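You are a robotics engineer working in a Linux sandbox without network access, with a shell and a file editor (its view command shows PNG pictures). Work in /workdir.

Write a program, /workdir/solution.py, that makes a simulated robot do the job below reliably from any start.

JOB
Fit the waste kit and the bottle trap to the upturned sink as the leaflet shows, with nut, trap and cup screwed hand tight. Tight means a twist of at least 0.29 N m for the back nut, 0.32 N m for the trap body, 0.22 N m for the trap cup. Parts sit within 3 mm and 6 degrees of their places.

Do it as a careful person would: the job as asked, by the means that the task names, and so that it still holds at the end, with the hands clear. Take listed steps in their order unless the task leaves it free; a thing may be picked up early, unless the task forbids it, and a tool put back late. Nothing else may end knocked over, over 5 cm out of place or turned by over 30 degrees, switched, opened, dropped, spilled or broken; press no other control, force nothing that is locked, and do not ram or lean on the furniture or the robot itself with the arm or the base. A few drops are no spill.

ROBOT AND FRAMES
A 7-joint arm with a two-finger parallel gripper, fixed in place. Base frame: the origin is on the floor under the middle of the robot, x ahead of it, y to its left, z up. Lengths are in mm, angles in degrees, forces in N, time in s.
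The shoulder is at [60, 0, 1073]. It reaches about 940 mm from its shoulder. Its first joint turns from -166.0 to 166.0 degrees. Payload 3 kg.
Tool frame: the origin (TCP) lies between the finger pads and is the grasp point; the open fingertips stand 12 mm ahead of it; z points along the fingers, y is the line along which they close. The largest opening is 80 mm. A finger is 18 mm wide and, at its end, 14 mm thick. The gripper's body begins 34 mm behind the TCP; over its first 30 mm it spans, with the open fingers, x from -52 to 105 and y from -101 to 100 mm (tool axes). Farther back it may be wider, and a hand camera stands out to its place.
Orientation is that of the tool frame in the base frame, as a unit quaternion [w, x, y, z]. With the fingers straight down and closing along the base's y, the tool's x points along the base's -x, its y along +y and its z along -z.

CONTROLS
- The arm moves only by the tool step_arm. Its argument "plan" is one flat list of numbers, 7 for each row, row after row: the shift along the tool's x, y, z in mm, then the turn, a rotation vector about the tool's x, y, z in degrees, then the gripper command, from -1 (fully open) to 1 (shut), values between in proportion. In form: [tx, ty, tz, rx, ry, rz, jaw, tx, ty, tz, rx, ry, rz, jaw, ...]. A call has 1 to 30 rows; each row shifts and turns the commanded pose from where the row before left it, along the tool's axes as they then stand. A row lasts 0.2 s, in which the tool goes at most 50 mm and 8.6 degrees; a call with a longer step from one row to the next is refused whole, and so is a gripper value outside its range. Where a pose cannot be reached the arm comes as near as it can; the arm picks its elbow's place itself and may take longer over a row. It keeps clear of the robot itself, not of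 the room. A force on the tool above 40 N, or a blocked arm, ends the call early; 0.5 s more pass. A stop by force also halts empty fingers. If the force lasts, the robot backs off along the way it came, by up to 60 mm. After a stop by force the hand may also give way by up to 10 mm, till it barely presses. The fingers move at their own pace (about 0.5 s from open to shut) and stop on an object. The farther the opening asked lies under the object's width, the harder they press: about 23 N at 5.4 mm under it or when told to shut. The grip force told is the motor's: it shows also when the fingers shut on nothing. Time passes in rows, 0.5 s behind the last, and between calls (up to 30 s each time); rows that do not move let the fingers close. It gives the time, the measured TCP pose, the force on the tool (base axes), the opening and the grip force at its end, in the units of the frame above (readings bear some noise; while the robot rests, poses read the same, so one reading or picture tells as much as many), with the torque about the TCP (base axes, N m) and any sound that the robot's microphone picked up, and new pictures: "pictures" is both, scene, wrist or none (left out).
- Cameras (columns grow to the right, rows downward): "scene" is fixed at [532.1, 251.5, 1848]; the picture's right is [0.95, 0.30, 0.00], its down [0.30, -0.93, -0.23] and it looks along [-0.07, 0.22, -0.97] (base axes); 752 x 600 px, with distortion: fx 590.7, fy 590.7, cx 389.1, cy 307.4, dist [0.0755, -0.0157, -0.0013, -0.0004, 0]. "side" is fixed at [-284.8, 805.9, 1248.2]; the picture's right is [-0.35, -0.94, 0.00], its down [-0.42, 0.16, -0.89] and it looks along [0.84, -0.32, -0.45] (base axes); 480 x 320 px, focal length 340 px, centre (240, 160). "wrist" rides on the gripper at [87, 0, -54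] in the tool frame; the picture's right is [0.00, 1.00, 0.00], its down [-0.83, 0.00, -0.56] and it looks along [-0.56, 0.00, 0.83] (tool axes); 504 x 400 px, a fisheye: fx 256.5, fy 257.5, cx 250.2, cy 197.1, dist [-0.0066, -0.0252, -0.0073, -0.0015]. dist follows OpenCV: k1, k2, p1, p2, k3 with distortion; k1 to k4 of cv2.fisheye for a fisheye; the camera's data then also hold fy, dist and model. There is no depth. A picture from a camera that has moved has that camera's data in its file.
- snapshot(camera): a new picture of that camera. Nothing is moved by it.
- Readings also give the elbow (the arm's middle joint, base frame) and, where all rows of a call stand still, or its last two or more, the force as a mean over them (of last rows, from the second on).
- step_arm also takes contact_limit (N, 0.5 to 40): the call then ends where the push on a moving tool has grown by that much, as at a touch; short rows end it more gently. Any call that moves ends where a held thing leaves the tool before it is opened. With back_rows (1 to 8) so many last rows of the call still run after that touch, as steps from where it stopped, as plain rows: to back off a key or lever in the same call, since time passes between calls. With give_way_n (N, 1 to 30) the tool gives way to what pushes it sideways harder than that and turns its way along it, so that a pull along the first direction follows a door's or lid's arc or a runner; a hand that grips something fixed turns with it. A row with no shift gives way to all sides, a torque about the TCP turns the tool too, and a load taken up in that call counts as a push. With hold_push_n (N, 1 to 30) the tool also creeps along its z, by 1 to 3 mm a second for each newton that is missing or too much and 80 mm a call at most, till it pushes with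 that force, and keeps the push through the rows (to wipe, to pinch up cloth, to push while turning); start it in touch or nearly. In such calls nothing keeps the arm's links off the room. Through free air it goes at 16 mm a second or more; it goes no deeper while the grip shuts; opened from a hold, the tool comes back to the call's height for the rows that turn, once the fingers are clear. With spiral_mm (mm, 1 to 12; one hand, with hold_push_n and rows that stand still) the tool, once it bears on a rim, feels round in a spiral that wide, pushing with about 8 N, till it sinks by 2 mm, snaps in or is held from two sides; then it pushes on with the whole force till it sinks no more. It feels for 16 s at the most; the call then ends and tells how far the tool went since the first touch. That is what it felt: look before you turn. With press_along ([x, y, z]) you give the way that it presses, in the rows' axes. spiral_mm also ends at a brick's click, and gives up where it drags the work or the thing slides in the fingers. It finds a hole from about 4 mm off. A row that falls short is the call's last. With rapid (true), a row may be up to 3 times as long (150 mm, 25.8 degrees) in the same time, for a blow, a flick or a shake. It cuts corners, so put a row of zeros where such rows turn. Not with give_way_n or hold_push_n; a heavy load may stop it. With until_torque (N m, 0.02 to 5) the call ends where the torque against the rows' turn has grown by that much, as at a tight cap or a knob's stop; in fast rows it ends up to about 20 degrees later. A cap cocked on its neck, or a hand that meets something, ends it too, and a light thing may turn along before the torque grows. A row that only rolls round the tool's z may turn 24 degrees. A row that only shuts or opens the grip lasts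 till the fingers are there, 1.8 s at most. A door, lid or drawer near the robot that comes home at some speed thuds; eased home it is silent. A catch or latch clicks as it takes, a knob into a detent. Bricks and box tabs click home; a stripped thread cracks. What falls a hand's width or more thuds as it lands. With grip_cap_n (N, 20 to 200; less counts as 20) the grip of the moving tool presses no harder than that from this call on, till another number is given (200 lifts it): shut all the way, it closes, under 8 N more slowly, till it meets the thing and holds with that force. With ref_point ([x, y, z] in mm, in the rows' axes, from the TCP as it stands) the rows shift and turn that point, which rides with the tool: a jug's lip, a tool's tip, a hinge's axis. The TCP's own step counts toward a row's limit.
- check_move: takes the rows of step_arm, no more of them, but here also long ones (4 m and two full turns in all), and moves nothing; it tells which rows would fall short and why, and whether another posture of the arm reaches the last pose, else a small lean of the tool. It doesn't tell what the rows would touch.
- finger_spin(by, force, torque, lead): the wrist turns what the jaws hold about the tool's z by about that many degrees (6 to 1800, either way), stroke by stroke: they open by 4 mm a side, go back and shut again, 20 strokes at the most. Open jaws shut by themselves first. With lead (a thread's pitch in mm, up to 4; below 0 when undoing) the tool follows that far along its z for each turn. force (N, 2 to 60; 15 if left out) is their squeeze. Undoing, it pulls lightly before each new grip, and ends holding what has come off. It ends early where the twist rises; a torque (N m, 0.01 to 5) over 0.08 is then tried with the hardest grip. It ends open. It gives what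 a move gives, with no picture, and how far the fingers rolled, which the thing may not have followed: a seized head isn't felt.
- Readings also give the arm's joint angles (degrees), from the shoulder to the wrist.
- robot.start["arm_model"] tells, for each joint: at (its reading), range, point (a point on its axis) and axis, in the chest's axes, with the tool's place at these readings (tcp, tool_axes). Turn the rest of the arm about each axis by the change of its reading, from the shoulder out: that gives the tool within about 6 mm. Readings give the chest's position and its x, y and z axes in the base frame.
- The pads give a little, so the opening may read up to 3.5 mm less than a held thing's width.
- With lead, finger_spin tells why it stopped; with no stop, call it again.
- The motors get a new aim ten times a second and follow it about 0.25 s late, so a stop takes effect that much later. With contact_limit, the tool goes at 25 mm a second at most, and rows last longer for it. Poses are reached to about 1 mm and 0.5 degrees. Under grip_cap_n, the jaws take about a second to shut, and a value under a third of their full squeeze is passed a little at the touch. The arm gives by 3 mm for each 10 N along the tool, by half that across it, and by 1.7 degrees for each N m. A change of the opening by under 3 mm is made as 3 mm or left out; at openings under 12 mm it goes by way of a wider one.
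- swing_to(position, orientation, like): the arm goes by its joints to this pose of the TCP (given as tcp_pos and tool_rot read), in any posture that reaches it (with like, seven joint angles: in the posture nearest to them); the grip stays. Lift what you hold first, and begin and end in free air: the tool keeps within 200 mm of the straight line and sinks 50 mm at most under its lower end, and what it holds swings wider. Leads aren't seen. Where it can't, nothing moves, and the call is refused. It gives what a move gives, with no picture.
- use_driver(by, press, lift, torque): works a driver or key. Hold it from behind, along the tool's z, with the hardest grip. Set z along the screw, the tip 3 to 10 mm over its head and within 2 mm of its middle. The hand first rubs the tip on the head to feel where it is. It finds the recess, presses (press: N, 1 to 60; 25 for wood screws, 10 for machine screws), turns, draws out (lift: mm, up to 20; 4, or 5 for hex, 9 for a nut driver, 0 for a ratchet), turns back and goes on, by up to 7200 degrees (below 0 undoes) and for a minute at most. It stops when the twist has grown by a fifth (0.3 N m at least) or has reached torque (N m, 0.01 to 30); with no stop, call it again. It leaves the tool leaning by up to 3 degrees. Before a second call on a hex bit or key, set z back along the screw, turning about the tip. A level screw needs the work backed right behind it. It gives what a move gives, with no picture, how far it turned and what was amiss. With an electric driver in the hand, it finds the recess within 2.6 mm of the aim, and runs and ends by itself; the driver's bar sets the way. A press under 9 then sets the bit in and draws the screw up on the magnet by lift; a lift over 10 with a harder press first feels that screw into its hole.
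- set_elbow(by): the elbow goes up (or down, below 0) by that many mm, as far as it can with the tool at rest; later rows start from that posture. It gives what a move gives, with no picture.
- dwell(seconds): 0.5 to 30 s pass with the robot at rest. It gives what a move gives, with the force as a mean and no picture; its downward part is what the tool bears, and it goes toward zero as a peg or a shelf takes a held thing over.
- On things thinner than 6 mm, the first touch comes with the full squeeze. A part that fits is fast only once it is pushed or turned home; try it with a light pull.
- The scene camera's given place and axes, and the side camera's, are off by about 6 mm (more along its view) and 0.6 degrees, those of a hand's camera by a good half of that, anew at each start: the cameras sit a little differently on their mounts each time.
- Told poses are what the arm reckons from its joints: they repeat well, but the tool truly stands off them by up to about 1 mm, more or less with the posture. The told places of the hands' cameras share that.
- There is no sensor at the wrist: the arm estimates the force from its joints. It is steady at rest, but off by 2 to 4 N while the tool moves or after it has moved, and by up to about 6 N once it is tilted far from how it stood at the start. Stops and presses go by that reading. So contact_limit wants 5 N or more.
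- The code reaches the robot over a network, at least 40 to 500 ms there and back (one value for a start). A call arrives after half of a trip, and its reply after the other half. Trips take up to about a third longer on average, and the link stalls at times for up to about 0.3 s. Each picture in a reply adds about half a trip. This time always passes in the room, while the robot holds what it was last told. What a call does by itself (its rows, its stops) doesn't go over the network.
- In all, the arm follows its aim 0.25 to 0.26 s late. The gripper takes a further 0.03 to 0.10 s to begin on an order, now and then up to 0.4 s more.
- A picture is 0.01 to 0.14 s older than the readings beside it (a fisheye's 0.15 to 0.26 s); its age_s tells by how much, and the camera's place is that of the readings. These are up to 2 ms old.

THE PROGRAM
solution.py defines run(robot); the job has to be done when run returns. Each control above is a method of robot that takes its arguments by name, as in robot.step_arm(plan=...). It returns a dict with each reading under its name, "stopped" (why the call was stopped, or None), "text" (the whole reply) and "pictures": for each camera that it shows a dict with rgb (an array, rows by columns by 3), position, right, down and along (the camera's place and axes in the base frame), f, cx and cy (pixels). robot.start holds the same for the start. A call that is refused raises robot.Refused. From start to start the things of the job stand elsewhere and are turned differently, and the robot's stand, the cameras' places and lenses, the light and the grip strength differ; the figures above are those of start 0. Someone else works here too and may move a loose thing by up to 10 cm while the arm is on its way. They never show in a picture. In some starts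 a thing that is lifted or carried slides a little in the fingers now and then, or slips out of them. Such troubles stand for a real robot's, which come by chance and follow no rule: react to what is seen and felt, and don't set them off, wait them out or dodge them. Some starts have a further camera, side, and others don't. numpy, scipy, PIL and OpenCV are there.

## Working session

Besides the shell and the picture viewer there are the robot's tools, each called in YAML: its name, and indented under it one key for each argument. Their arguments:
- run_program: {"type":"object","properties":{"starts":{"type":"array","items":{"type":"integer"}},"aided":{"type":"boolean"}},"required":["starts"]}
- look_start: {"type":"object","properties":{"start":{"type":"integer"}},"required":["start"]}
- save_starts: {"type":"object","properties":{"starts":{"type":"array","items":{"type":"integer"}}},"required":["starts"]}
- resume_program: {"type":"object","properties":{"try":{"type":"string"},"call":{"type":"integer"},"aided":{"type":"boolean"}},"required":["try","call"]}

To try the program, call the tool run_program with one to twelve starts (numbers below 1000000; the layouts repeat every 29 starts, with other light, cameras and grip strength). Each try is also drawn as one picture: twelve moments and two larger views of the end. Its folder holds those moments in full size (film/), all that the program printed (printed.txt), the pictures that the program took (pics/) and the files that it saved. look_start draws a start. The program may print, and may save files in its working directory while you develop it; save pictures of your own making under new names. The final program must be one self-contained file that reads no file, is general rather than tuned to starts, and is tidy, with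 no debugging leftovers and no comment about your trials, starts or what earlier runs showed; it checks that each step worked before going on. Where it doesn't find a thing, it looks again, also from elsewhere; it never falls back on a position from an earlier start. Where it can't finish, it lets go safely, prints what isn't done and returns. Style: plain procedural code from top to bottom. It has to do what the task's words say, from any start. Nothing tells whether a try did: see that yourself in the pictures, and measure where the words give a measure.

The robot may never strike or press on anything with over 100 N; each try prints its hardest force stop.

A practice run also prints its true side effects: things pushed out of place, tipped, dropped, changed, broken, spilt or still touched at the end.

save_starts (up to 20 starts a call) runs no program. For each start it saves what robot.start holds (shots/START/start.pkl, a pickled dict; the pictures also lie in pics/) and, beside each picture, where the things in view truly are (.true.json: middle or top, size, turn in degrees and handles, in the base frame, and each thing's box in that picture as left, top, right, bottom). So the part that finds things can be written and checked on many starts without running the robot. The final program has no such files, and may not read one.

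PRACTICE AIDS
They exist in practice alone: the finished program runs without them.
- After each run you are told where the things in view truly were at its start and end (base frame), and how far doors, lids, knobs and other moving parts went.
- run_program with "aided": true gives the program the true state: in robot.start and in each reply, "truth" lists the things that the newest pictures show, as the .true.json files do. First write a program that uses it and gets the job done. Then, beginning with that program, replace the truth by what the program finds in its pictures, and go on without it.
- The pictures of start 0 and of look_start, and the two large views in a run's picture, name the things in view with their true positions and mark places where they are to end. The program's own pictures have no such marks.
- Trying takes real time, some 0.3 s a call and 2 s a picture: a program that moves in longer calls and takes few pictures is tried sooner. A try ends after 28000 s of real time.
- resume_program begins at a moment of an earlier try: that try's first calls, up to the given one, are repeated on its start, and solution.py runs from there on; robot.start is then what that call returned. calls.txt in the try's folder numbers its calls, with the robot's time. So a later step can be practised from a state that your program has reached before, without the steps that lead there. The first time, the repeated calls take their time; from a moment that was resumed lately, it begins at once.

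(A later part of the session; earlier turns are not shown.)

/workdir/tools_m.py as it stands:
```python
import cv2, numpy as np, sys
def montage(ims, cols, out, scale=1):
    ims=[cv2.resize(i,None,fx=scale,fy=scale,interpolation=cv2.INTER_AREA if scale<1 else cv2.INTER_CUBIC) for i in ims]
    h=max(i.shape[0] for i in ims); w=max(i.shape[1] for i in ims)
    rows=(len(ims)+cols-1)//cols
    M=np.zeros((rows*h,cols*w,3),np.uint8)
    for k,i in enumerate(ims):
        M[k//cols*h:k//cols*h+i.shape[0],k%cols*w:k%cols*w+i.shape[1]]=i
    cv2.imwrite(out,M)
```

View /workdir/tmp/a.png

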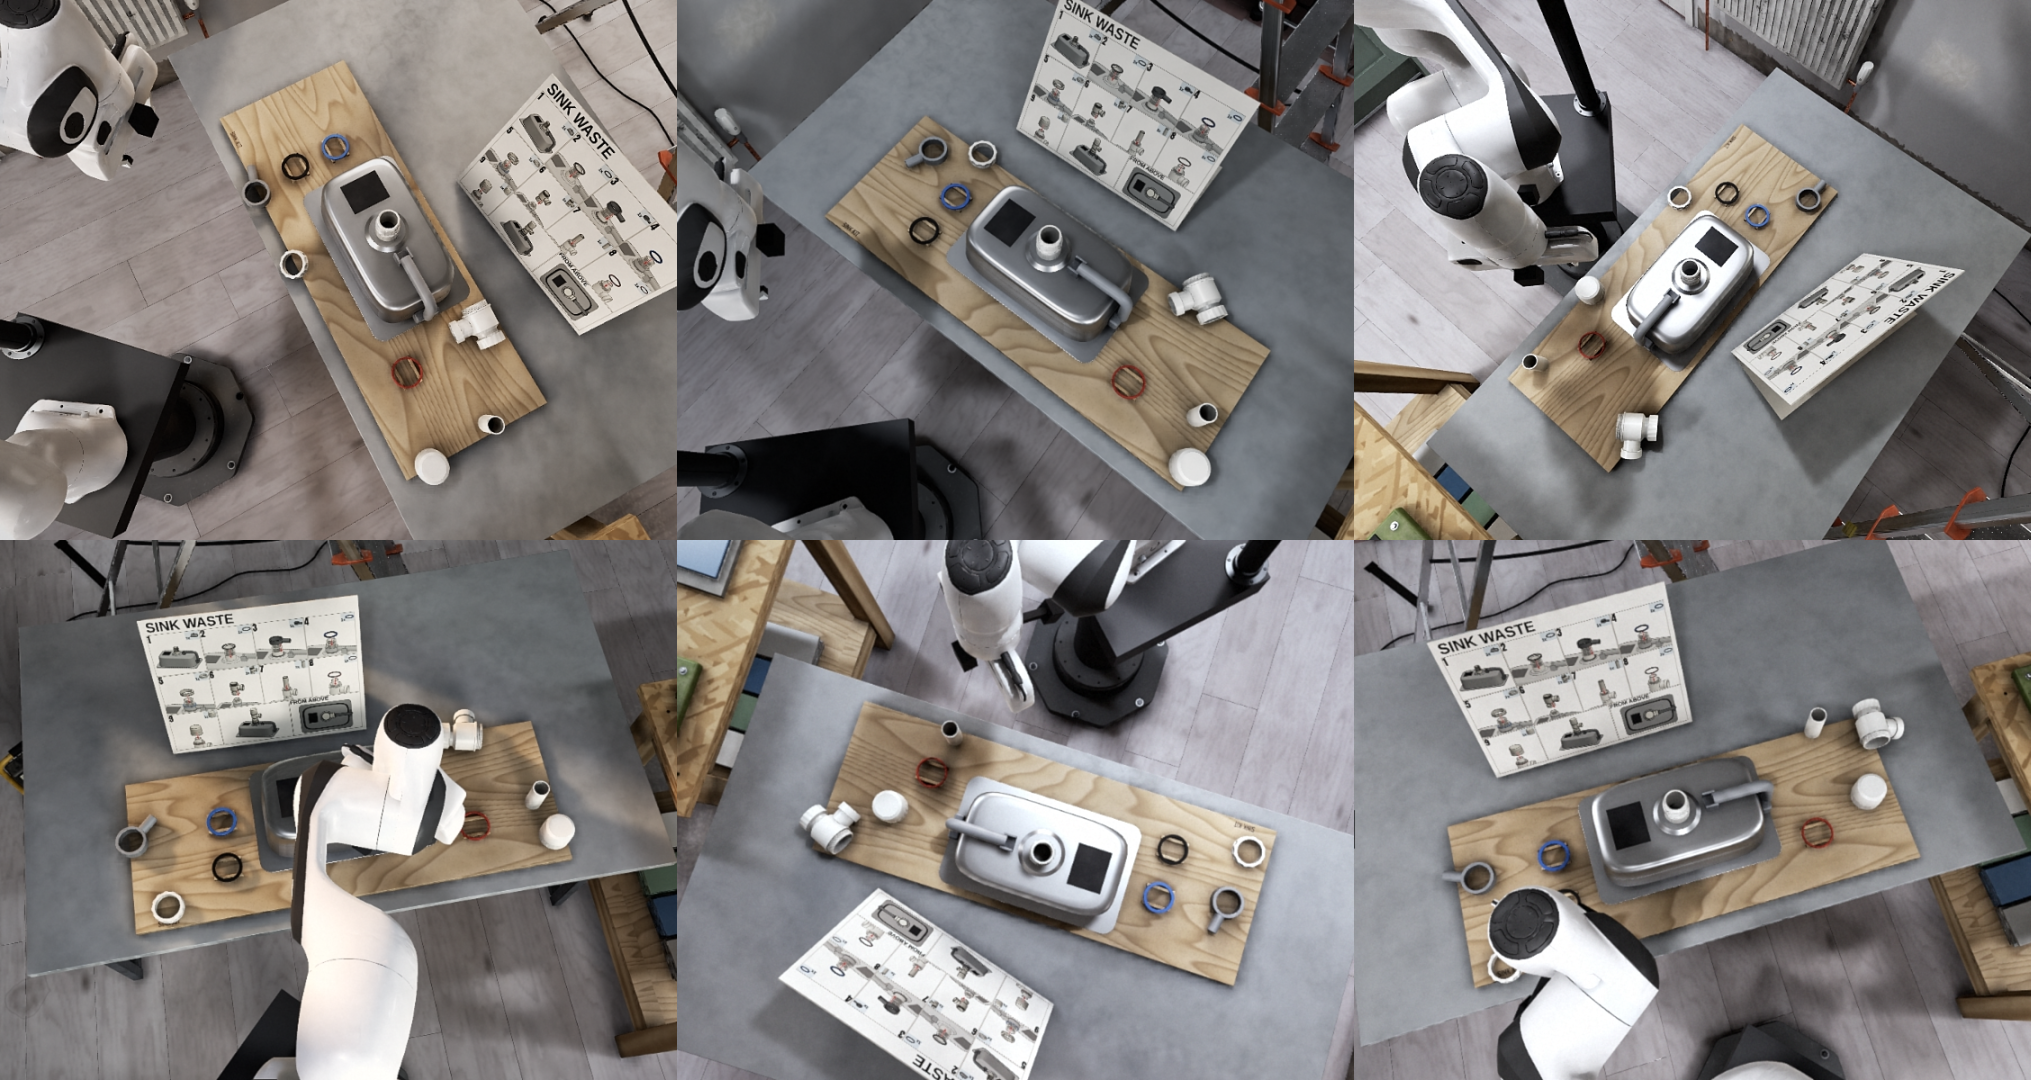

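View /workdir/tmp/b.png

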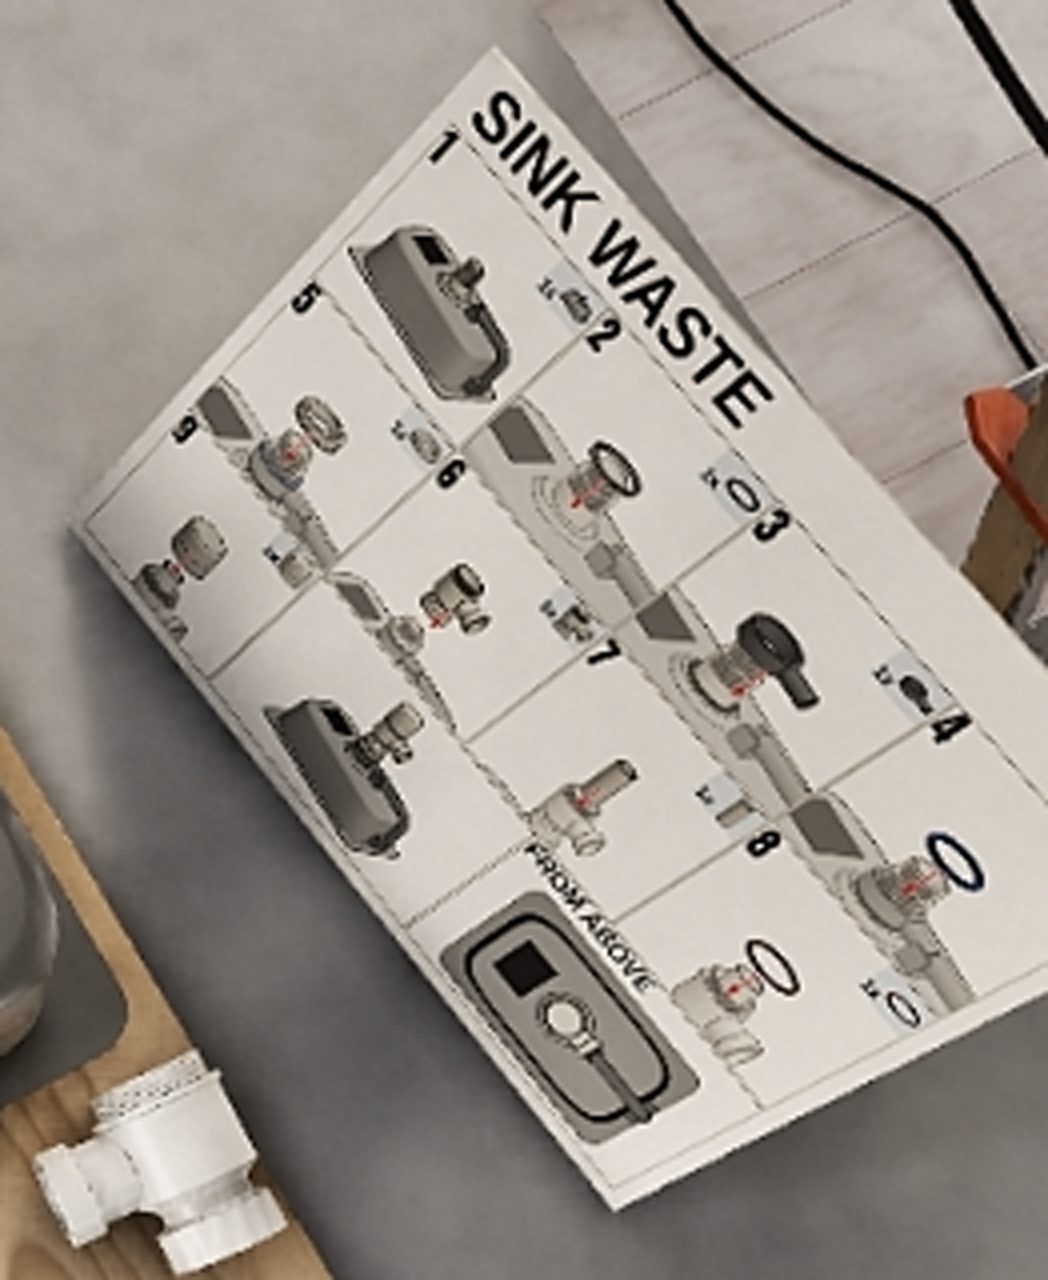

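```bash
cd /workdir; python3 -c "
import json,pickle,glob
for s in range(29):
    d=pickle.load(open(f'shots/{s}/start.pkl','rb'))
    th={}
    for f in glob.glob(f'shots/{s}/pics/*.true.json'):
        for t in json.load(open(f))['things']: th[t['name']]=t
    print('start',s,d['tcp_pos'],d['tool_rot'],'chest',d['chest position'],list(d['pictures']),d['joint angles'], d['pictures']['scene']['position'], d['pictures']['scene']['rgb'].shape, d['pictures']['wrist']['rgb'].shape)
    for n in sorted(th):
        t=th[n]; print('    ',n,t['centre'],t['yaw'],t['tilt'],t['foot_top_z'], {k:v for k,v in t.items() if k not in('name','centre','yaw','tilt','foot_top_z','box','size')} or '')
"
```

```text
start 0 [72.5, 544.9, 1072.6] [0.0, 0.0, 1.0, 0.001] chest [0.1, -0.0, 1072.9] ['scene', 'wrist', 'side'] [86.5, -0.5, 2.2, 118.9, 0.1, 61.5, 88.6] [ 532.1  251.5 1848. ] (600, 752, 3) (400, 504, 3)
     back nut [322.0, 480.0, 758.0] 58.0 23 [737.0, 779.0] 
     cup seal [615.0, 332.0, 762.0] -45.0 0 [760.0, 764.0] 
     dip tube [793.0, 285.0, 789.0] 2.0 0 [752.0, 827.0] 
     overflow collar [185.0, 622.0, 762.0] 120.0 0 [752.0, 772.0] 
     rubber seal [255.0, 693.0, 762.0] -45.0 0 [760.0, 764.0] 
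     slip washer [325.0, 764.0, 762.0] -45.0 0 [760.0, 764.0] 
     trap body [722.0, 459.0, 780.0] -138.0 86 [741.0, 818.0] 
     trap cup [708.0, 176.0, 777.0] 0.0 0 [752.0, 802.0] 
start 1 [23.8, 420.3, 1059.7] [0.0, -0.001, 1.0, -0.002] chest [0.0, -0.3, 1073.2] ['scene', 'wrist', 'side'] [58.6, -25.3, 34.1, 142.0, 15.9, 60.6, 82.0] [ 365.4   64.3 1814.2] (600, 752, 3) (400, 504, 3)
     back nut [357.0, 755.0, 759.0] -141.0 0 [752.0, 766.0] 
     cup seal [580.0, 227.0, 762.0] -45.0 0 [760.0, 764.0] 
     dip tube [691.0, 149.0, 789.0] -145.0 0 [752.0, 827.0] 
     overflow collar [236.0, 767.0, 762.0] -157.0 0 [752.0, 772.0] 
     rubber seal [219.0, 587.0, 762.0] -45.0 0 [760.0, 764.0] 
     slip washer [290.0, 658.0, 762.0] -45.0 0 [760.0, 764.0] 
     trap body [736.0, 361.0, 779.0] -169.0 87 [742.0, 817.0] 
     trap cup [655.0, 67.0, 777.0] -157.0 0 [752.0, 802.0] 
start 2 [412.9, 160.5, 1111.7] [0.001, 0.0, 1.0, 0.0] chest [0.1, -0.0, 1073.1] ['scene', 'wrist', 'side'] [22.1, -30.1, 2.1, 142.4, 1.1, 67.7, 23.5] [ 663.2  407.2 1850.8] (600, 752, 3) (400, 504, 3)
     back nut [149.0, 392.0, 759.0] -121.0 0 [752.0, 766.0] 
     cup seal [509.0, 156.0, 762.0] -45.0 0 [760.0, 764.0] 
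     dip tube [541.0, 36.0, 789.0] -105.0 0 [752.0, 827.0] 
     overflow collar [177.0, 734.0, 762.0] 133.0 0 [752.0, 772.0] 
     rubber seal [148.0, 516.0, 762.0] -45.0 0 [760.0, 764.0] 
     sink kit board [368.0, 382.0, 750.0] -45.0 0 [740.0, 760.0] 
     slip washer [219.0, 587.0, 762.0] -45.0 0 [760.0, 764.0] 
     trap body [718.0, 253.0, 778.0] -9.0 85 [736.0, 820.0] 
     trap cup [378.0, 158.0, 777.0] 129.0 0 [752.0, 802.0] 
     upturned sink [391.0, 401.0, 835.0] -45.0 0 [752.0, 919.0] 
start 3 [460.8, 175.0, 1106.8] [-0.001, -0.001, 1.0, -0.001] chest [0.0, 0.0, 1073.1] ['scene', 'wrist', 'side'] [23.2, -20.7, 0.4, 135.1, 0.1, 65.6, 23.4] [  69.9    3.2 2163.4] (600, 752, 3) (400, 504, 3)
     back nut [160.0, 490.0, 759.0] -2.0 0 [752.0, 766.0] 
     cup seal [651.0, 85.0, 762.0] -45.0 0 [760.0, 764.0] 
     dip tube [768.0, 14.0, 789.0] 63.0 0 [752.0, 827.0] 
     overflow collar [240.0, 636.0, 762.0] 0.0 0 [752.0, 772.0] 
     rubber seal [290.0, 446.0, 762.0] -45.0 0 [760.0, 764.0] 
     sink kit board [509.0, 311.0, 750.0] -45.0 0 [740.0, 760.0] 
     slip washer [360.0, 516.0, 762.0] -45.0 0 [760.0, 764.0] 
     trap body [811.0, 222.0, 776.0] 30.0 86 [729.0, 824.0] 
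     trap cup [730.0, -58.0, 777.0] 29.0 0 [752.0, 802.0] 
     upturned sink [533.0, 330.0, 835.0] -45.0 0 [752.0, 919.0] 
start 4 [432.9, 219.0, 1075.2] [0.001, -0.001, 1.0, 0.0] chest [-0.1, 0.1, 1073.1] ['scene', 'wrist', 'side'] [28.3, -20.1, 2.1, 139.4, 0.7, 60.7, 29.7] [ 532.2  512.8 1914.4] (600, 752, 3) (400, 504, 3)
     back nut [123.0, 694.0, 759.0] -5.0 0 [752.0, 766.0] 
     cup seal [615.0, 262.0, 762.0] -45.0 0 [760.0, 764.0] 
     dip tube [542.0, 216.0, 789.0] 64.0 0 [752.0, 827.0] 
     overflow collar [225.0, 771.0, 762.0] 33.0 0 [752.0, 772.0] 
     rubber seal [255.0, 622.0, 762.0] -45.0 0 [760.0, 764.0] 
     sink kit board [474.0, 488.0, 750.0] -45.0 0 [740.0, 760.0] 
     slip washer [325.0, 693.0, 762.0] -45.0 0 [760.0, 764.0] 
     trap body [832.0, 268.0, 779.0] -158.0 85 [740.0, 819.0] 
     trap cup [718.0, 288.0, 777.0] 44.0 0 [752.0, 802.0] 
     upturned sink [497.0, 507.0, 835.0] -45.0 0 [752.0, 919.0] 
start 5 [131.9, 488.2, 1055.6] [0.0, 0.0, 1.0, 0.0] chest [-0.2, 0.1, 1072.9] ['scene', 'wrist', 'side'] [77.9, -8.2, 3.6, 130.4, 0.6, 57.8, 81.1] [ 152.3  296.4 1908.8] (600, 752, 3) (400, 504, 3)
     back nut [39.0, 657.0, 759.0] 128.0 0 [752.0, 766.0] 
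     cup seal [544.0, 262.0, 762.0] -45.0 0 [760.0, 764.0] 
     dip tube [742.0, 368.0, 789.0] 133.0 0 [752.0, 827.0] 
     overflow collar [141.0, 810.0, 762.0] 114.0 0 [752.0, 772.0] 
     rubber seal [184.0, 622.0, 762.0] -45.0 0 [760.0, 764.0] 
     sink kit board [403.0, 488.0, 750.0] -45.0 0 [740.0, 760.0] 
     slip washer [255.0, 693.0, 762.0] -45.0 0 [760.0, 764.0] 
     trap body [808.0, 255.0, 776.0] -53.0 85 [728.0, 824.0] 
     trap cup [667.0, 210.0, 777.0] 61.0 0 [752.0, 802.0] 
     upturned sink [427.0, 507.0, 835.0] -45.0 0 [752.0, 919.0] 
start 6 [184.9, 403.6, 1076.2] [0.0, 0.0, 1.0, 0.0] chest [0.0, -0.1, 1073.1] ['scene', 'wrist', 'side'] [71.6, -22.0, 1.1, 140.9, 0.5, 61.1, 72.4] [  50.1  451.9 1832.1] (600, 752, 3) (400, 504, 3)
     back nut [147.0, 710.0, 759.0] 45.0 0 [752.0, 766.0] 
     cup seal [580.0, 227.0, 762.0] -45.0 0 [760.0, 764.0] 
     dip tube [691.0, 160.0, 789.0] -57.0 0 [752.0, 827.0] 
     overflow collar [222.0, 817.0, 762.0] -158.0 0 [752.0, 772.0] 
     rubber seal [219.0, 587.0, 762.0] -45.0 0 [760.0, 764.0] 
     sink kit board [438.0, 453.0, 750.0] -45.0 0 [740.0, 760.0] 
     slip washer [290.0, 658.0, 762.0] -45.0 0 [760.0, 764.0] 
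     trap body [748.0, 269.0, 780.0] -164.0 86 [741.0, 818.0] 
     trap cup [605.0, 128.0, 777.0] 52.0 0 [752.0, 802.0] 
     upturned sink [462.0, 472.0, 835.0] -45.0 0 [752.0, 919.0] 
start 7 [430.2, 142.5, 1144.1] [0.001, 0.0, 1.0, 0.0] chest [-0.1, -0.2, 1073.0] ['scene', 'wrist', 'side'] [18.1, -29.3, 2.5, 137.0, 1.3, 72.3, 19.9] [ 417.7  246.5 1884.2] (600, 752, 3) (400, 504, 3)
     back nut [108.0, 617.0, 759.0] 70.0 0 [752.0, 766.0] 
     cup seal [580.0, 226.0, 762.0] -45.0 0 [760.0, 764.0] 
     dip tube [563.0, 127.0, 789.0] 152.0 0 [752.0, 827.0] 
     overflow collar [183.0, 768.0, 762.0] 175.0 0 [752.0, 772.0] 
     rubber seal [219.0, 587.0, 762.0] -45.0 0 [760.0, 764.0] 
     slip washer [290.0, 658.0, 762.0] -45.0 0 [760.0, 764.0] 
     trap body [785.0, 363.0, 773.0] -34.0 74 [719.0, 827.0] 
     trap cup [764.0, 165.0, 777.0] -130.0 0 [752.0, 802.0] 
start 8 [387.0, 292.6, 1071.5] [0.0, -0.001, 1.0, -0.001] chest [-0.1, -0.0, 1072.9] ['scene', 'wrist', 'side'] [40.9, -18.7, 0.9, 138.6, 0.3, 60.1, 41.6] [  49.8  325.2 2129.3] (600, 752, 3) (400, 504, 3)
     back nut [257.0, 426.0, 759.0] 119.0 0 [752.0, 766.0] 
     cup seal [651.0, 156.0, 762.0] -45.0 0 [760.0, 764.0] 
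     dip tube [835.0, 355.0, 756.0] 133.0 90 [733.0, 779.0] 
     overflow collar [211.0, 567.0, 762.0] 50.0 0 [752.0, 772.0] 
     rubber seal [290.0, 516.0, 762.0] -45.0 0 [760.0, 764.0] 
     sink kit board [509.0, 382.0, 750.0] -45.0 0 [740.0, 760.0] 
     slip washer [361.0, 587.0, 762.0] -45.0 0 [760.0, 764.0] 
     trap body [816.0, 223.0, 780.0] 103.0 86 [741.0, 818.0] 
     trap cup [742.0, 36.0, 777.0] 114.0 0 [752.0, 802.0] 
     upturned sink [533.0, 401.0, 835.0] -45.0 0 [752.0, 919.0] 
start 9 [181.5, 483.6, 1115.5] [0.0, 0.001, 1.0, 0.001] chest [-0.1, -0.1, 1073.0] ['scene', 'wrist', 'side'] [75.3, -10.3, 0.6, 123.6, 0.1, 66.5, 75.9] [ 373.4  332.7 1899.5] (600, 752, 3) (400, 504, 3)
     back nut [128.0, 779.0, 759.0] 157.0 0 [752.0, 766.0] 
     cup seal [615.0, 332.0, 762.0] -45.0 0 [760.0, 764.0] 
     dip tube [701.0, 347.0, 789.0] 4.0 0 [752.0, 827.0] 
     overflow collar [165.0, 651.0, 762.0] -17.0 0 [752.0, 772.0] 
     rubber seal [255.0, 693.0, 762.0] -45.0 0 [760.0, 764.0] 
     slip washer [325.0, 764.0, 762.0] -45.0 0 [760.0, 764.0] 
     trap body [664.0, 247.0, 780.0] 25.0 86 [741.0, 818.0] 
     trap cup [746.0, 187.0, 773.0] -126.0 18 [738.0, 808.0] 
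start 10 [363.2, 166.5, 1128.2] [0.0, 0.0, 1.0, 0.0] chest [-0.1, -0.1, 1072.9] ['scene', 'wrist', 'side'] [25.8, -38.7, 2.5, 146.1, 1.6, 72.7, 27.2] [ 256.   310.  1847.9] (600, 752, 3) (400, 504, 3)
     back nut [261.0, 851.0, 759.0] 72.0 0 [752.0, 766.0] 
     cup seal [544.0, 262.0, 762.0] -45.0 0 [760.0, 764.0] 
     dip tube [598.0, 351.0, 789.0] -31.0 0 [752.0, 827.0] 
     overflow collar [89.0, 597.0, 762.0] -40.0 0 [752.0, 772.0] 
     rubber seal [184.0, 622.0, 762.0] -45.0 0 [760.0, 764.0] 
     slip washer [255.0, 693.0, 762.0] -45.0 0 [760.0, 764.0] 
     trap body [744.0, 388.0, 771.0] -141.0 86 [734.0, 808.0] 
     trap cup [568.0, 104.0, 777.0] -59.0 0 [752.0, 802.0] 
start 11 [113.5, 372.1, 1112.6] [0.0, -0.001, 1.0, 0.0] chest [-0.0, -0.0, 1073.1] ['scene', 'wrist', 'side'] [77.3, -32.5, 3.9, 143.9, 2.3, 68.5, 79.7] [ 210.   236.8 1861.2] (600, 752, 3) (400, 504, 3)
     back nut [3.0, 711.0, 759.0] -23.0 0 [752.0, 766.0] 
     cup seal [509.0, 297.0, 762.0] -45.0 0 [760.0, 764.0] 
     dip tube [676.0, 211.0, 789.0] 134.0 0 [752.0, 827.0] 
     overflow collar [62.0, 829.0, 762.0] -35.0 0 [752.0, 772.0] 
     rubber seal [148.0, 658.0, 762.0] -45.0 0 [760.0, 764.0] 
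     slip washer [219.0, 728.0, 762.0] -45.0 0 [760.0, 764.0] 
     trap body [695.0, 444.0, 775.0] 116.0 109 [722.0, 828.0] 
     trap cup [590.0, 354.0, 777.0] -160.0 0 [752.0, 802.0] 
     upturned sink [391.0, 542.0, 835.0] -45.0 0 [752.0, 919.0] 
start 12 [205.8, 396.8, 1118.0] [0.001, -0.002, 1.0, -0.002] chest [0.1, 0.1, 1073.1] ['scene', 'wrist', 'side'] [69.1, -23.7, 0.7, 136.1, 0.1, 67.7, 69.5] [ 422.9   34.8 1818.3] (600, 752, 3) (400, 504, 3)
     back nut [313.0, 670.0, 757.0] 164.0 21 [736.0, 779.0] 
     cup seal [509.0, 156.0, 762.0] -45.0 0 [760.0, 764.0] 
     dip tube [748.0, 143.0, 789.0] -17.0 0 [752.0, 827.0] 
     overflow collar [199.0, 721.0, 762.0] -157.0 0 [752.0, 772.0] 
     rubber seal [148.0, 516.0, 762.0] -45.0 0 [760.0, 764.0] 
     sink kit board [368.0, 382.0, 750.0] -45.0 0 [740.0, 760.0] 
     slip washer [219.0, 587.0, 762.0] -45.0 0 [760.0, 764.0] 
     trap body [719.0, 280.0, 775.0] 116.0 108 [723.0, 827.0] 
     trap cup [641.0, 98.0, 777.0] 150.0 0 [752.0, 802.0] 
     upturned sink [391.0, 401.0, 835.0] -45.0 0 [752.0, 919.0] 
start 13 [388.3, 134.3, 1120.9] [0.002, -0.002, 1.0, -0.002] chest [0.1, -0.0, 1072.9] ['scene', 'wrist', 'side'] [20.5, -36.9, 1.6, 145.9, 0.7, 70.8, 21.4] [ 279.8  121.4 2177.4] (600, 752, 3) (400, 504, 3)
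     back nut [163.0, 600.0, 759.0] -127.0 0 [752.0, 766.0] 
     cup seal [615.0, 262.0, 762.0] -45.0 0 [760.0, 764.0] 
     dip tube [856.0, 275.0, 789.0] 170.0 0 [752.0, 827.0] 
     overflow collar [231.0, 747.0, 762.0] 162.0 0 [752.0, 772.0] 
     rubber seal [255.0, 622.0, 762.0] -45.0 0 [760.0, 764.0] 
     slip washer [325.0, 693.0, 762.0] -45.0 0 [760.0, 764.0] 
     trap body [742.0, 408.0, 779.0] 65.0 86 [738.0, 819.0] 
     trap cup [767.0, 169.0, 777.0] 57.0 0 [752.0, 802.0] 
start 14 [338.2, 222.9, 1149.2] [0.001, 0.001, 1.0, 0.0] chest [0.0, 0.0, 1072.9] ['scene', 'wrist', 'side'] [41.5, -37.0, -2.3, 141.8, -1.5, 75.1, 40.2] [ 254.2  264.9 1910. ] (600, 752, 3) (400, 504, 3)
     back nut [69.0, 714.0, 757.0] 37.0 20 [738.0, 776.0] 
     cup seal [580.0, 227.0, 762.0] -45.0 0 [760.0, 764.0] 
     dip tube [822.0, 261.0, 789.0] -112.0 0 [752.0, 827.0] 
     overflow collar [195.0, 738.0, 762.0] 126.0 0 [752.0, 772.0] 
     rubber seal [219.0, 587.0, 762.0] -45.0 0 [760.0, 764.0] 
     slip washer [290.0, 658.0, 762.0] -45.0 0 [760.0, 764.0] 
     trap body [776.0, 160.0, 775.0] 159.0 78 [733.0, 816.0] 
     trap cup [609.0, 89.0, 777.0] -61.0 0 [752.0, 802.0] 
     upturned sink [462.0, 472.0, 835.0] -45.0 0 [752.0, 919.0] 
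start 15 [237.2, 423.3, 1070.0] [0.0, 0.0, 1.0, 0.0] chest [-0.1, 0.1, 1073.0] ['scene', 'wrist', 'side'] [63.8, -15.0, 3.3, 135.3, 1.0, 59.7, 66.5] [ 335.6  218.9 1886.7] (600, 752, 3) (400, 504, 3)
     back nut [127.0, 608.0, 759.0] 36.0 0 [752.0, 766.0] 
     cup seal [651.0, 156.0, 762.0] -45.0 0 [760.0, 764.0] 
     dip tube [855.0, 148.0, 789.0] 120.0 0 [752.0, 827.0] 
     overflow collar [286.0, 699.0, 762.0] 51.0 0 [752.0, 772.0] 
     rubber seal [290.0, 516.0, 762.0] -45.0 0 [760.0, 764.0] 
     sink kit board [509.0, 382.0, 750.0] -45.0 0 [740.0, 760.0] 
     slip washer [361.0, 587.0, 762.0] -45.0 0 [760.0, 764.0] 
     trap body [760.0, 233.0, 780.0] 30.0 86 [741.0, 818.0] 
     trap cup [748.0, 58.0, 777.0] -29.0 0 [752.0, 802.0] 
     upturned sink [533.0, 401.0, 835.0] -45.0 0 [752.0, 919.0] 
start 16 [235.4, 466.3, 1132.3] [0.0, 0.0, 1.0, 0.0] chest [0.0, -0.2, 1072.8] ['scene', 'wrist', 'side'] [68.2, -10.8, 1.1, 121.6, 0.2, 69.2, 69.2] [ -49.8  254.3 2204.8] (600, 752, 3) (400, 504, 3)
     back nut [250.0, 422.0, 759.0] -117.0 0 [752.0, 766.0] 
     cup seal [544.0, 262.0, 762.0] -45.0 0 [760.0, 764.0] 
     dip tube [378.0, 305.0, 789.0] 53.0 0 [752.0, 827.0] 
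     overflow collar [31.0, 641.0, 762.0] -71.0 0 [752.0, 772.0] 
     rubber seal [184.0, 622.0, 762.0] -45.0 0 [760.0, 764.0] 
     sink kit board [403.0, 488.0, 750.0] -45.0 0 [740.0, 760.0] 
     slip washer [255.0, 693.0, 762.0] -45.0 0 [760.0, 764.0] 
     trap body [784.0, 201.0, 772.0] -18.0 100 [726.0, 818.0] 
     trap cup [632.0, 317.0, 777.0] 77.0 0 [752.0, 802.0] 
     upturned sink [427.0, 507.0, 835.0] -45.0 0 [752.0, 919.0] 
start 17 [290.6, 478.5, 1114.6] [0.0, 0.0, 1.0, 0.0] chest [-0.1, 0.1, 1073.0] ['scene', 'wrist', 'side'] [62.3, -4.6, 1.9, 117.4, 0.2, 67.2, 64.2] [ 591.5   41.6 1900.1] (600, 752, 3) (400, 504, 3)
     back nut [229.0, 461.0, 759.0] 151.0 0 [752.0, 766.0] 
     cup seal [615.0, 191.0, 762.0] -45.0 0 [760.0, 764.0] 
     dip tube [660.0, 129.0, 789.0] 99.0 0 [752.0, 827.0] 
     overflow collar [192.0, 765.0, 761.0] 111.0 15 [737.0, 785.0] 
     rubber seal [255.0, 552.0, 762.0] -45.0 0 [760.0, 764.0] 
     sink kit board [474.0, 417.0, 750.0] -45.0 0 [740.0, 760.0] 
     slip washer [325.0, 622.0, 762.0] -45.0 0 [760.0, 764.0] 
     trap body [711.0, 37.0, 776.0] -24.0 86 [729.0, 824.0] 
     trap cup [436.0, 255.0, 777.0] -170.0 0 [752.0, 802.0] 
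     upturned sink [497.0, 436.0, 835.0] -45.0 0 [752.0, 919.0] 
start 18 [527.4, -49.5, 1117.1] [0.001, -0.001, 1.0, 0.0] chest [0.1, 0.2, 1073.0] ['scene', 'wrist', 'side'] [-4.8, -15.2, -1.1, 128.5, -0.3, 66.7, -5.9] [ 578.6  287.4 1918.1] (600, 752, 3) (400, 504, 3)
     back nut [137.0, 574.0, 756.0] 67.0 18 [737.0, 776.0] 
     cup seal [651.0, 85.0, 762.0] -45.0 0 [760.0, 764.0] 
     dip tube [713.0, 123.0, 789.0] -72.0 0 [752.0, 827.0] 
     overflow collar [288.0, 589.0, 762.0] -135.0 0 [752.0, 772.0] 
     rubber seal [290.0, 446.0, 762.0] -45.0 0 [760.0, 764.0] 
     slip washer [360.0, 516.0, 762.0] -45.0 0 [760.0, 764.0] 
     trap body [784.0, 202.0, 780.0] -168.0 86 [741.0, 818.0] 
     trap cup [750.0, -44.0, 777.0] -119.0 0 [752.0, 802.0] 
start 19 [451.9, 181.9, 1151.4] [0.001, -0.001, 1.0, 0.0] chest [0.1, -0.1, 1073.0] ['scene', 'wrist', 'side'] [22.7, -23.0, 1.9, 130.6, 0.8, 72.3, 24.1] [ 188.3  339.3 1882.6] (600, 752, 3) (400, 504, 3)
     back nut [259.0, 489.0, 759.0] -157.0 0 [752.0, 766.0] 
     cup seal [580.0, 297.0, 762.0] -45.0 0 [760.0, 764.0] 
     dip tube [791.0, 316.0, 789.0] -126.0 0 [752.0, 827.0] 
     overflow collar [144.0, 807.0, 762.0] -44.0 0 [752.0, 772.0] 
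     rubber seal [219.0, 658.0, 762.0] -45.0 0 [760.0, 764.0] 
     slip washer [290.0, 728.0, 762.0] -45.0 0 [760.0, 764.0] 
     trap body [675.0, 383.0, 780.0] 57.0 86 [741.0, 818.0] 
     trap cup [713.0, 156.0, 774.0] 23.0 19 [737.0, 810.0] 
start 20 [487.1, 175.8, 1068.7] [0.0, -0.001, 1.0, -0.001] chest [-0.1, 0.0, 1072.9] ['scene', 'wrist', 'side'] [21.9, -14.4, 0.5, 134.9, 0.1, 59.5, 22.2] [ 353.1  249.5 1901.3] (600, 752, 3) (400, 504, 3)
     back nut [146.0, 682.0, 759.0] -127.0 0 [752.0, 766.0] 
     cup seal [615.0, 262.0, 762.0] -45.0 0 [760.0, 764.0] 
     dip tube [677.0, 148.0, 789.0] -96.0 0 [752.0, 827.0] 
     overflow collar [199.0, 804.0, 762.0] -44.0 0 [752.0, 772.0] 
     rubber seal [255.0, 622.0, 762.0] -45.0 0 [760.0, 764.0] 
     sink kit board [474.0, 488.0, 750.0] -45.0 0 [740.0, 760.0] 
     slip washer [325.0, 693.0, 762.0] -45.0 0 [760.0, 764.0] 
     trap body [505.0, 247.0, 779.0] 105.0 84 [739.0, 820.0] 
     trap cup [770.0, 166.0, 777.0] 135.0 0 [752.0, 802.0] 
     upturned sink [497.0, 507.0, 835.0] -45.0 0 [752.0, 919.0] 
start 21 [280.2, 484.5, 1117.9] [0.0, 0.0, 1.0, 0.0] chest [-0.1, 0.0, 1073.0] ['scene', 'wrist', 'side'] [63.5, -4.5, 2.0, 116.8, 0.2, 67.7, 65.4] [  80.3  435.  1901.8] (600, 752, 3) (400, 504, 3)
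     back nut [-69.0, 688.0, 759.0] -174.0 0 [752.0, 766.0] 
     cup seal [438.0, 226.0, 762.0] -45.0 0 [760.0, 764.0] 
     dip tube [513.0, 204.0, 789.0] -158.0 0 [752.0, 827.0] 
     overflow collar [58.0, 822.0, 762.0] -6.0 0 [752.0, 772.0] 
     rubber seal [78.0, 587.0, 762.0] -45.0 0 [760.0, 764.0] 
     sink kit board [297.0, 453.0, 750.0] -45.0 0 [740.0, 760.0] 
     slip washer [148.0, 658.0, 762.0] -45.0 0 [760.0, 764.0] 
     trap body [663.0, 308.0, 779.0] -51.0 76 [732.0, 826.0] 
     trap cup [465.0, 90.0, 777.0] 35.0 0 [752.0, 802.0] 
     upturned sink [321.0, 471.0, 835.0] -45.0 0 [752.0, 919.0] 
start 22 [491.8, 178.3, 1050.6] [-0.001, 0.0, 1.0, 0.0] chest [0.2, 0.1, 1073.0] ['scene', 'wrist', 'side'] [21.1, -12.3, 1.3, 135.6, 0.3, 56.8, 22.2] [ 219.2  401.9 1833.6] (600, 752, 3) (400, 504, 3)
     back nut [380.0, 447.0, 759.0] 180.0 0 [752.0, 766.0] 
     cup seal [686.0, 262.0, 762.0] -45.0 0 [760.0, 764.0] 
     dip tube [844.0, 73.0, 757.0] -138.0 90 [740.0, 773.0] 
     overflow collar [273.0, 697.0, 762.0] 41.0 0 [752.0, 772.0] 
     rubber seal [325.0, 622.0, 762.0] -45.0 0 [760.0, 764.0] 
     sink kit board [544.0, 488.0, 750.0] -45.0 0 [740.0, 760.0] 
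     slip washer [396.0, 693.0, 762.0] -45.0 0 [760.0, 764.0] 
     trap body [568.0, 258.0, 779.0] -19.0 87 [741.0, 818.0] 
     trap cup [671.0, 154.0, 777.0] 154.0 0 [752.0, 802.0] 
     upturned sink [568.0, 507.0, 835.0] -45.0 0 [752.0, 919.0] 
start 23 [418.4, 354.4, 1071.0] [0.0, 0.0, 1.0, 0.0] chest [-0.0, -0.0, 1072.9] ['scene', 'wrist', 'side'] [43.8, -7.3, 0.9, 127.0, 0.1, 60.3, 44.6] [ 129.9   76.6 2172.2] (600, 752, 3) (400, 504, 3)
     back nut [215.0, 532.0, 759.0] -134.0 0 [752.0, 766.0] 
     cup seal [686.0, 191.0, 762.0] -45.0 0 [760.0, 764.0] 
     dip tube [719.0, 261.0, 789.0] 83.0 0 [752.0, 827.0] 
     overflow collar [159.0, 626.0, 762.0] 46.0 0 [752.0, 772.0] 
     rubber seal [325.0, 552.0, 762.0] -45.0 0 [760.0, 764.0] 
     sink kit board [544.0, 417.0, 750.0] -45.0 0 [740.0, 760.0] 
     slip washer [396.0, 622.0, 762.0] -45.0 0 [760.0, 764.0] 
     trap body [915.0, 299.0, 774.0] -13.0 72 [718.0, 829.0] 
     trap cup [798.0, 67.0, 777.0] 92.0 0 [752.0, 802.0] 
     upturned sink [568.0, 436.0, 835.0] -45.0 0 [752.0, 919.0] 
start 24 [387.4, 135.6, 1088.0] [0.0, -0.001, 1.0, 0.0] chest [0.1, -0.1, 1072.9] ['scene', 'wrist', 'side'] [24.1, -35.7, -1.5, 150.0, -0.9, 65.7, 23.2] [ 385.   123.  1881.7] (600, 752, 3) (400, 504, 3)
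     back nut [445.0, 660.0, 759.0] -81.0 0 [752.0, 766.0] 
     cup seal [650.0, 156.0, 762.0] -45.0 0 [760.0, 764.0] 
     dip tube [816.0, 84.0, 789.0] -20.0 0 [752.0, 827.0] 
     overflow collar [201.0, 617.0, 762.0] -89.0 0 [752.0, 772.0] 
     rubber seal [290.0, 516.0, 762.0] -45.0 0 [760.0, 764.0] 
     sink kit board [509.0, 382.0, 750.0] -45.0 0 [740.0, 760.0] 
     slip washer [360.0, 587.0, 762.0] -45.0 0 [760.0, 764.0] 
     trap body [766.0, 268.0, 780.0] 170.0 86 [741.0, 818.0] 
     trap cup [907.0, 137.0, 774.0] -108.0 19 [736.0, 811.0] 
     upturned sink [533.0, 401.0, 835.0] -45.0 0 [752.0, 919.0] 
start 25 [458.4, 273.3, 1100.4] [0.0, 0.0, 1.0, 0.0] chest [0.1, 0.0, 1073.1] ['scene', 'wrist', 'side'] [33.7, -12.3, 0.7, 128.0, 0.2, 64.3, 34.3] [ 129.6  469.6 1840.2] (600, 752, 3) (400, 504, 3)
     back nut [103.0, 631.0, 759.0] -107.0 0 [752.0, 766.0] 
     cup seal [580.0, 226.0, 762.0] -45.0 0 [760.0, 764.0] 
     dip tube [803.0, 226.0, 789.0] 11.0 0 [752.0, 827.0] 
     overflow collar [222.0, 792.0, 762.0] -108.0 0 [752.0, 772.0] 
     rubber seal [219.0, 587.0, 762.0] -45.0 0 [760.0, 764.0] 
     sink kit board [438.0, 453.0, 750.0] -45.0 0 [740.0, 760.0] 
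     slip washer [290.0, 658.0, 762.0] -45.0 0 [760.0, 764.0] 
     trap body [757.0, 303.0, 780.0] 143.0 86 [741.0, 818.0] 
     trap cup [409.0, 264.0, 777.0] -99.0 0 [752.0, 802.0] 
     upturned sink [462.0, 471.0, 835.0] -45.0 0 [752.0, 919.0] 
start 26 [126.8, 457.2, 1122.3] [0.0, -0.001, 1.0, 0.0] chest [0.0, -0.1, 1073.0] ['scene', 'wrist', 'side'] [76.1, -16.9, 5.1, 129.2, 1.6, 67.6, 80.3] [ 487.7  151.2 1837.6] (600, 752, 3) (400, 504, 3)
     back nut [-7.0, 734.0, 759.0] 70.0 0 [752.0, 766.0] 
     cup seal [438.0, 297.0, 762.0] -45.0 0 [760.0, 764.0] 
     dip tube [407.0, 212.0, 789.0] -120.0 0 [752.0, 827.0] 
     overflow collar [86.0, 523.0, 762.0] -20.0 0 [752.0, 772.0] 
     rubber seal [78.0, 658.0, 762.0] -45.0 0 [760.0, 764.0] 
     sink kit board [297.0, 523.0, 750.0] -45.0 0 [740.0, 760.0] 
     slip washer [148.0, 728.0, 762.0] -45.0 0 [760.0, 764.0] 
     trap body [707.0, 318.0, 776.0] -65.0 66 [715.0, 837.0] 
     trap cup [564.0, 146.0, 773.0] 75.0 18 [736.0, 810.0] 
     upturned sink [320.0, 542.0, 835.0] -45.0 0 [752.0, 919.0] 
start 27 [134.2, 458.0, 1115.2] [0.0, -0.001, 1.0, 0.0] chest [0.1, 0.1, 1072.9] ['scene', 'wrist', 'side'] [77.3, -16.2, 3.2, 129.7, 1.0, 66.6, 79.9] [ 407.   624.  1910.9] (600, 752, 3) (400, 504, 3)
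     back nut [190.0, 480.0, 759.0] -141.0 0 [752.0, 766.0] 
     cup seal [544.0, 262.0, 762.0] -45.0 0 [760.0, 764.0] 
     dip tube [622.0, 185.0, 789.0] -116.0 0 [752.0, 827.0] 
     overflow collar [110.0, 806.0, 762.0] -45.0 0 [752.0, 772.0] 
     rubber seal [184.0, 622.0, 762.0] -45.0 0 [760.0, 764.0] 
     slip washer [255.0, 693.0, 762.0] -45.0 0 [760.0, 764.0] 
     trap body [684.0, 378.0, 780.0] -136.0 86 [741.0, 818.0] 
     trap cup [759.0, 334.0, 777.0] 113.0 0 [752.0, 802.0] 
     upturned sink [427.0, 507.0, 835.0] -45.0 0 [752.0, 919.0] 
start 28 [222.7, 395.1, 1091.5] [0.0, 0.0, 1.0, 0.0] chest [-0.0, -0.0, 1073.0] ['scene', 'wrist', 'side'] [66.7, -21.9, 0.8, 138.5, 0.3, 63.3, 67.4] [ -18.1  318.3 2170.5] (600, 752, 3) (400, 504, 3)
     back nut [214.0, 534.0, 759.0] -138.0 0 [752.0, 766.0] 
     cup seal [650.0, 227.0, 762.0] -45.0 0 [760.0, 764.0] 
     dip tube [851.0, 282.0, 789.0] 69.0 0 [752.0, 827.0] 
     overflow collar [252.0, 787.0, 762.0] -110.0 0 [752.0, 772.0] 
     rubber seal [290.0, 587.0, 762.0] -45.0 0 [760.0, 764.0] 
     slip washer [360.0, 658.0, 762.0] -45.0 0 [760.0, 764.0] 
     trap body [754.0, 60.0, 776.0] 31.0 110 [722.0, 830.0] 
     trap cup [744.0, 194.0, 777.0] -148.0 0 [752.0, 802.0] 
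     upturned sink [532.0, 472.0, 835.0] -45.0 0 [752.0, 919.0] 
```

look_start:
  start: 1

```text
t: 0.0
tcp_pos: [23.8, 420.3, 1059.7]
tool_rot: [0.0, -0.001, 1.0, -0.002]
wrist_force: [0.0, 0.0, 0.0]
torque: [0.0, 0.0, 0.0]
gripper_width: 79.9
grasp_force: 0.1
joint angles: [58.6, -25.3, 34.1, 142.0, 15.9, 60.6, 82.0]
elbow: [-18.0, -38.9, 1388.0]
chest position: [0.0, -0.3, 1073.2]
chest axes: [[1.0, 0.0004, 0.0], [-0.0004, 1.0, 0.0], [0.0, 0.0, 1.0]]
pictures: runs/003_start1/pics/000_scene.png, runs/003_start1/pics/000_wrist.png, runs/003_start1/pics/000_side.png
```

```bash
cd /workdir; python3 -c "
from tools_m import *
montage([cv2.imread(f'shots/{i}/pics/000_scene.png') for i in range(6,18)],4,'tmp/a.png',0.66)
montage([cv2.imread(f'shots/{i}/pics/000_scene.png') for i in range(18,29)],4,'tmp/b.png',0.66)
"
```

```text
(no output)
```

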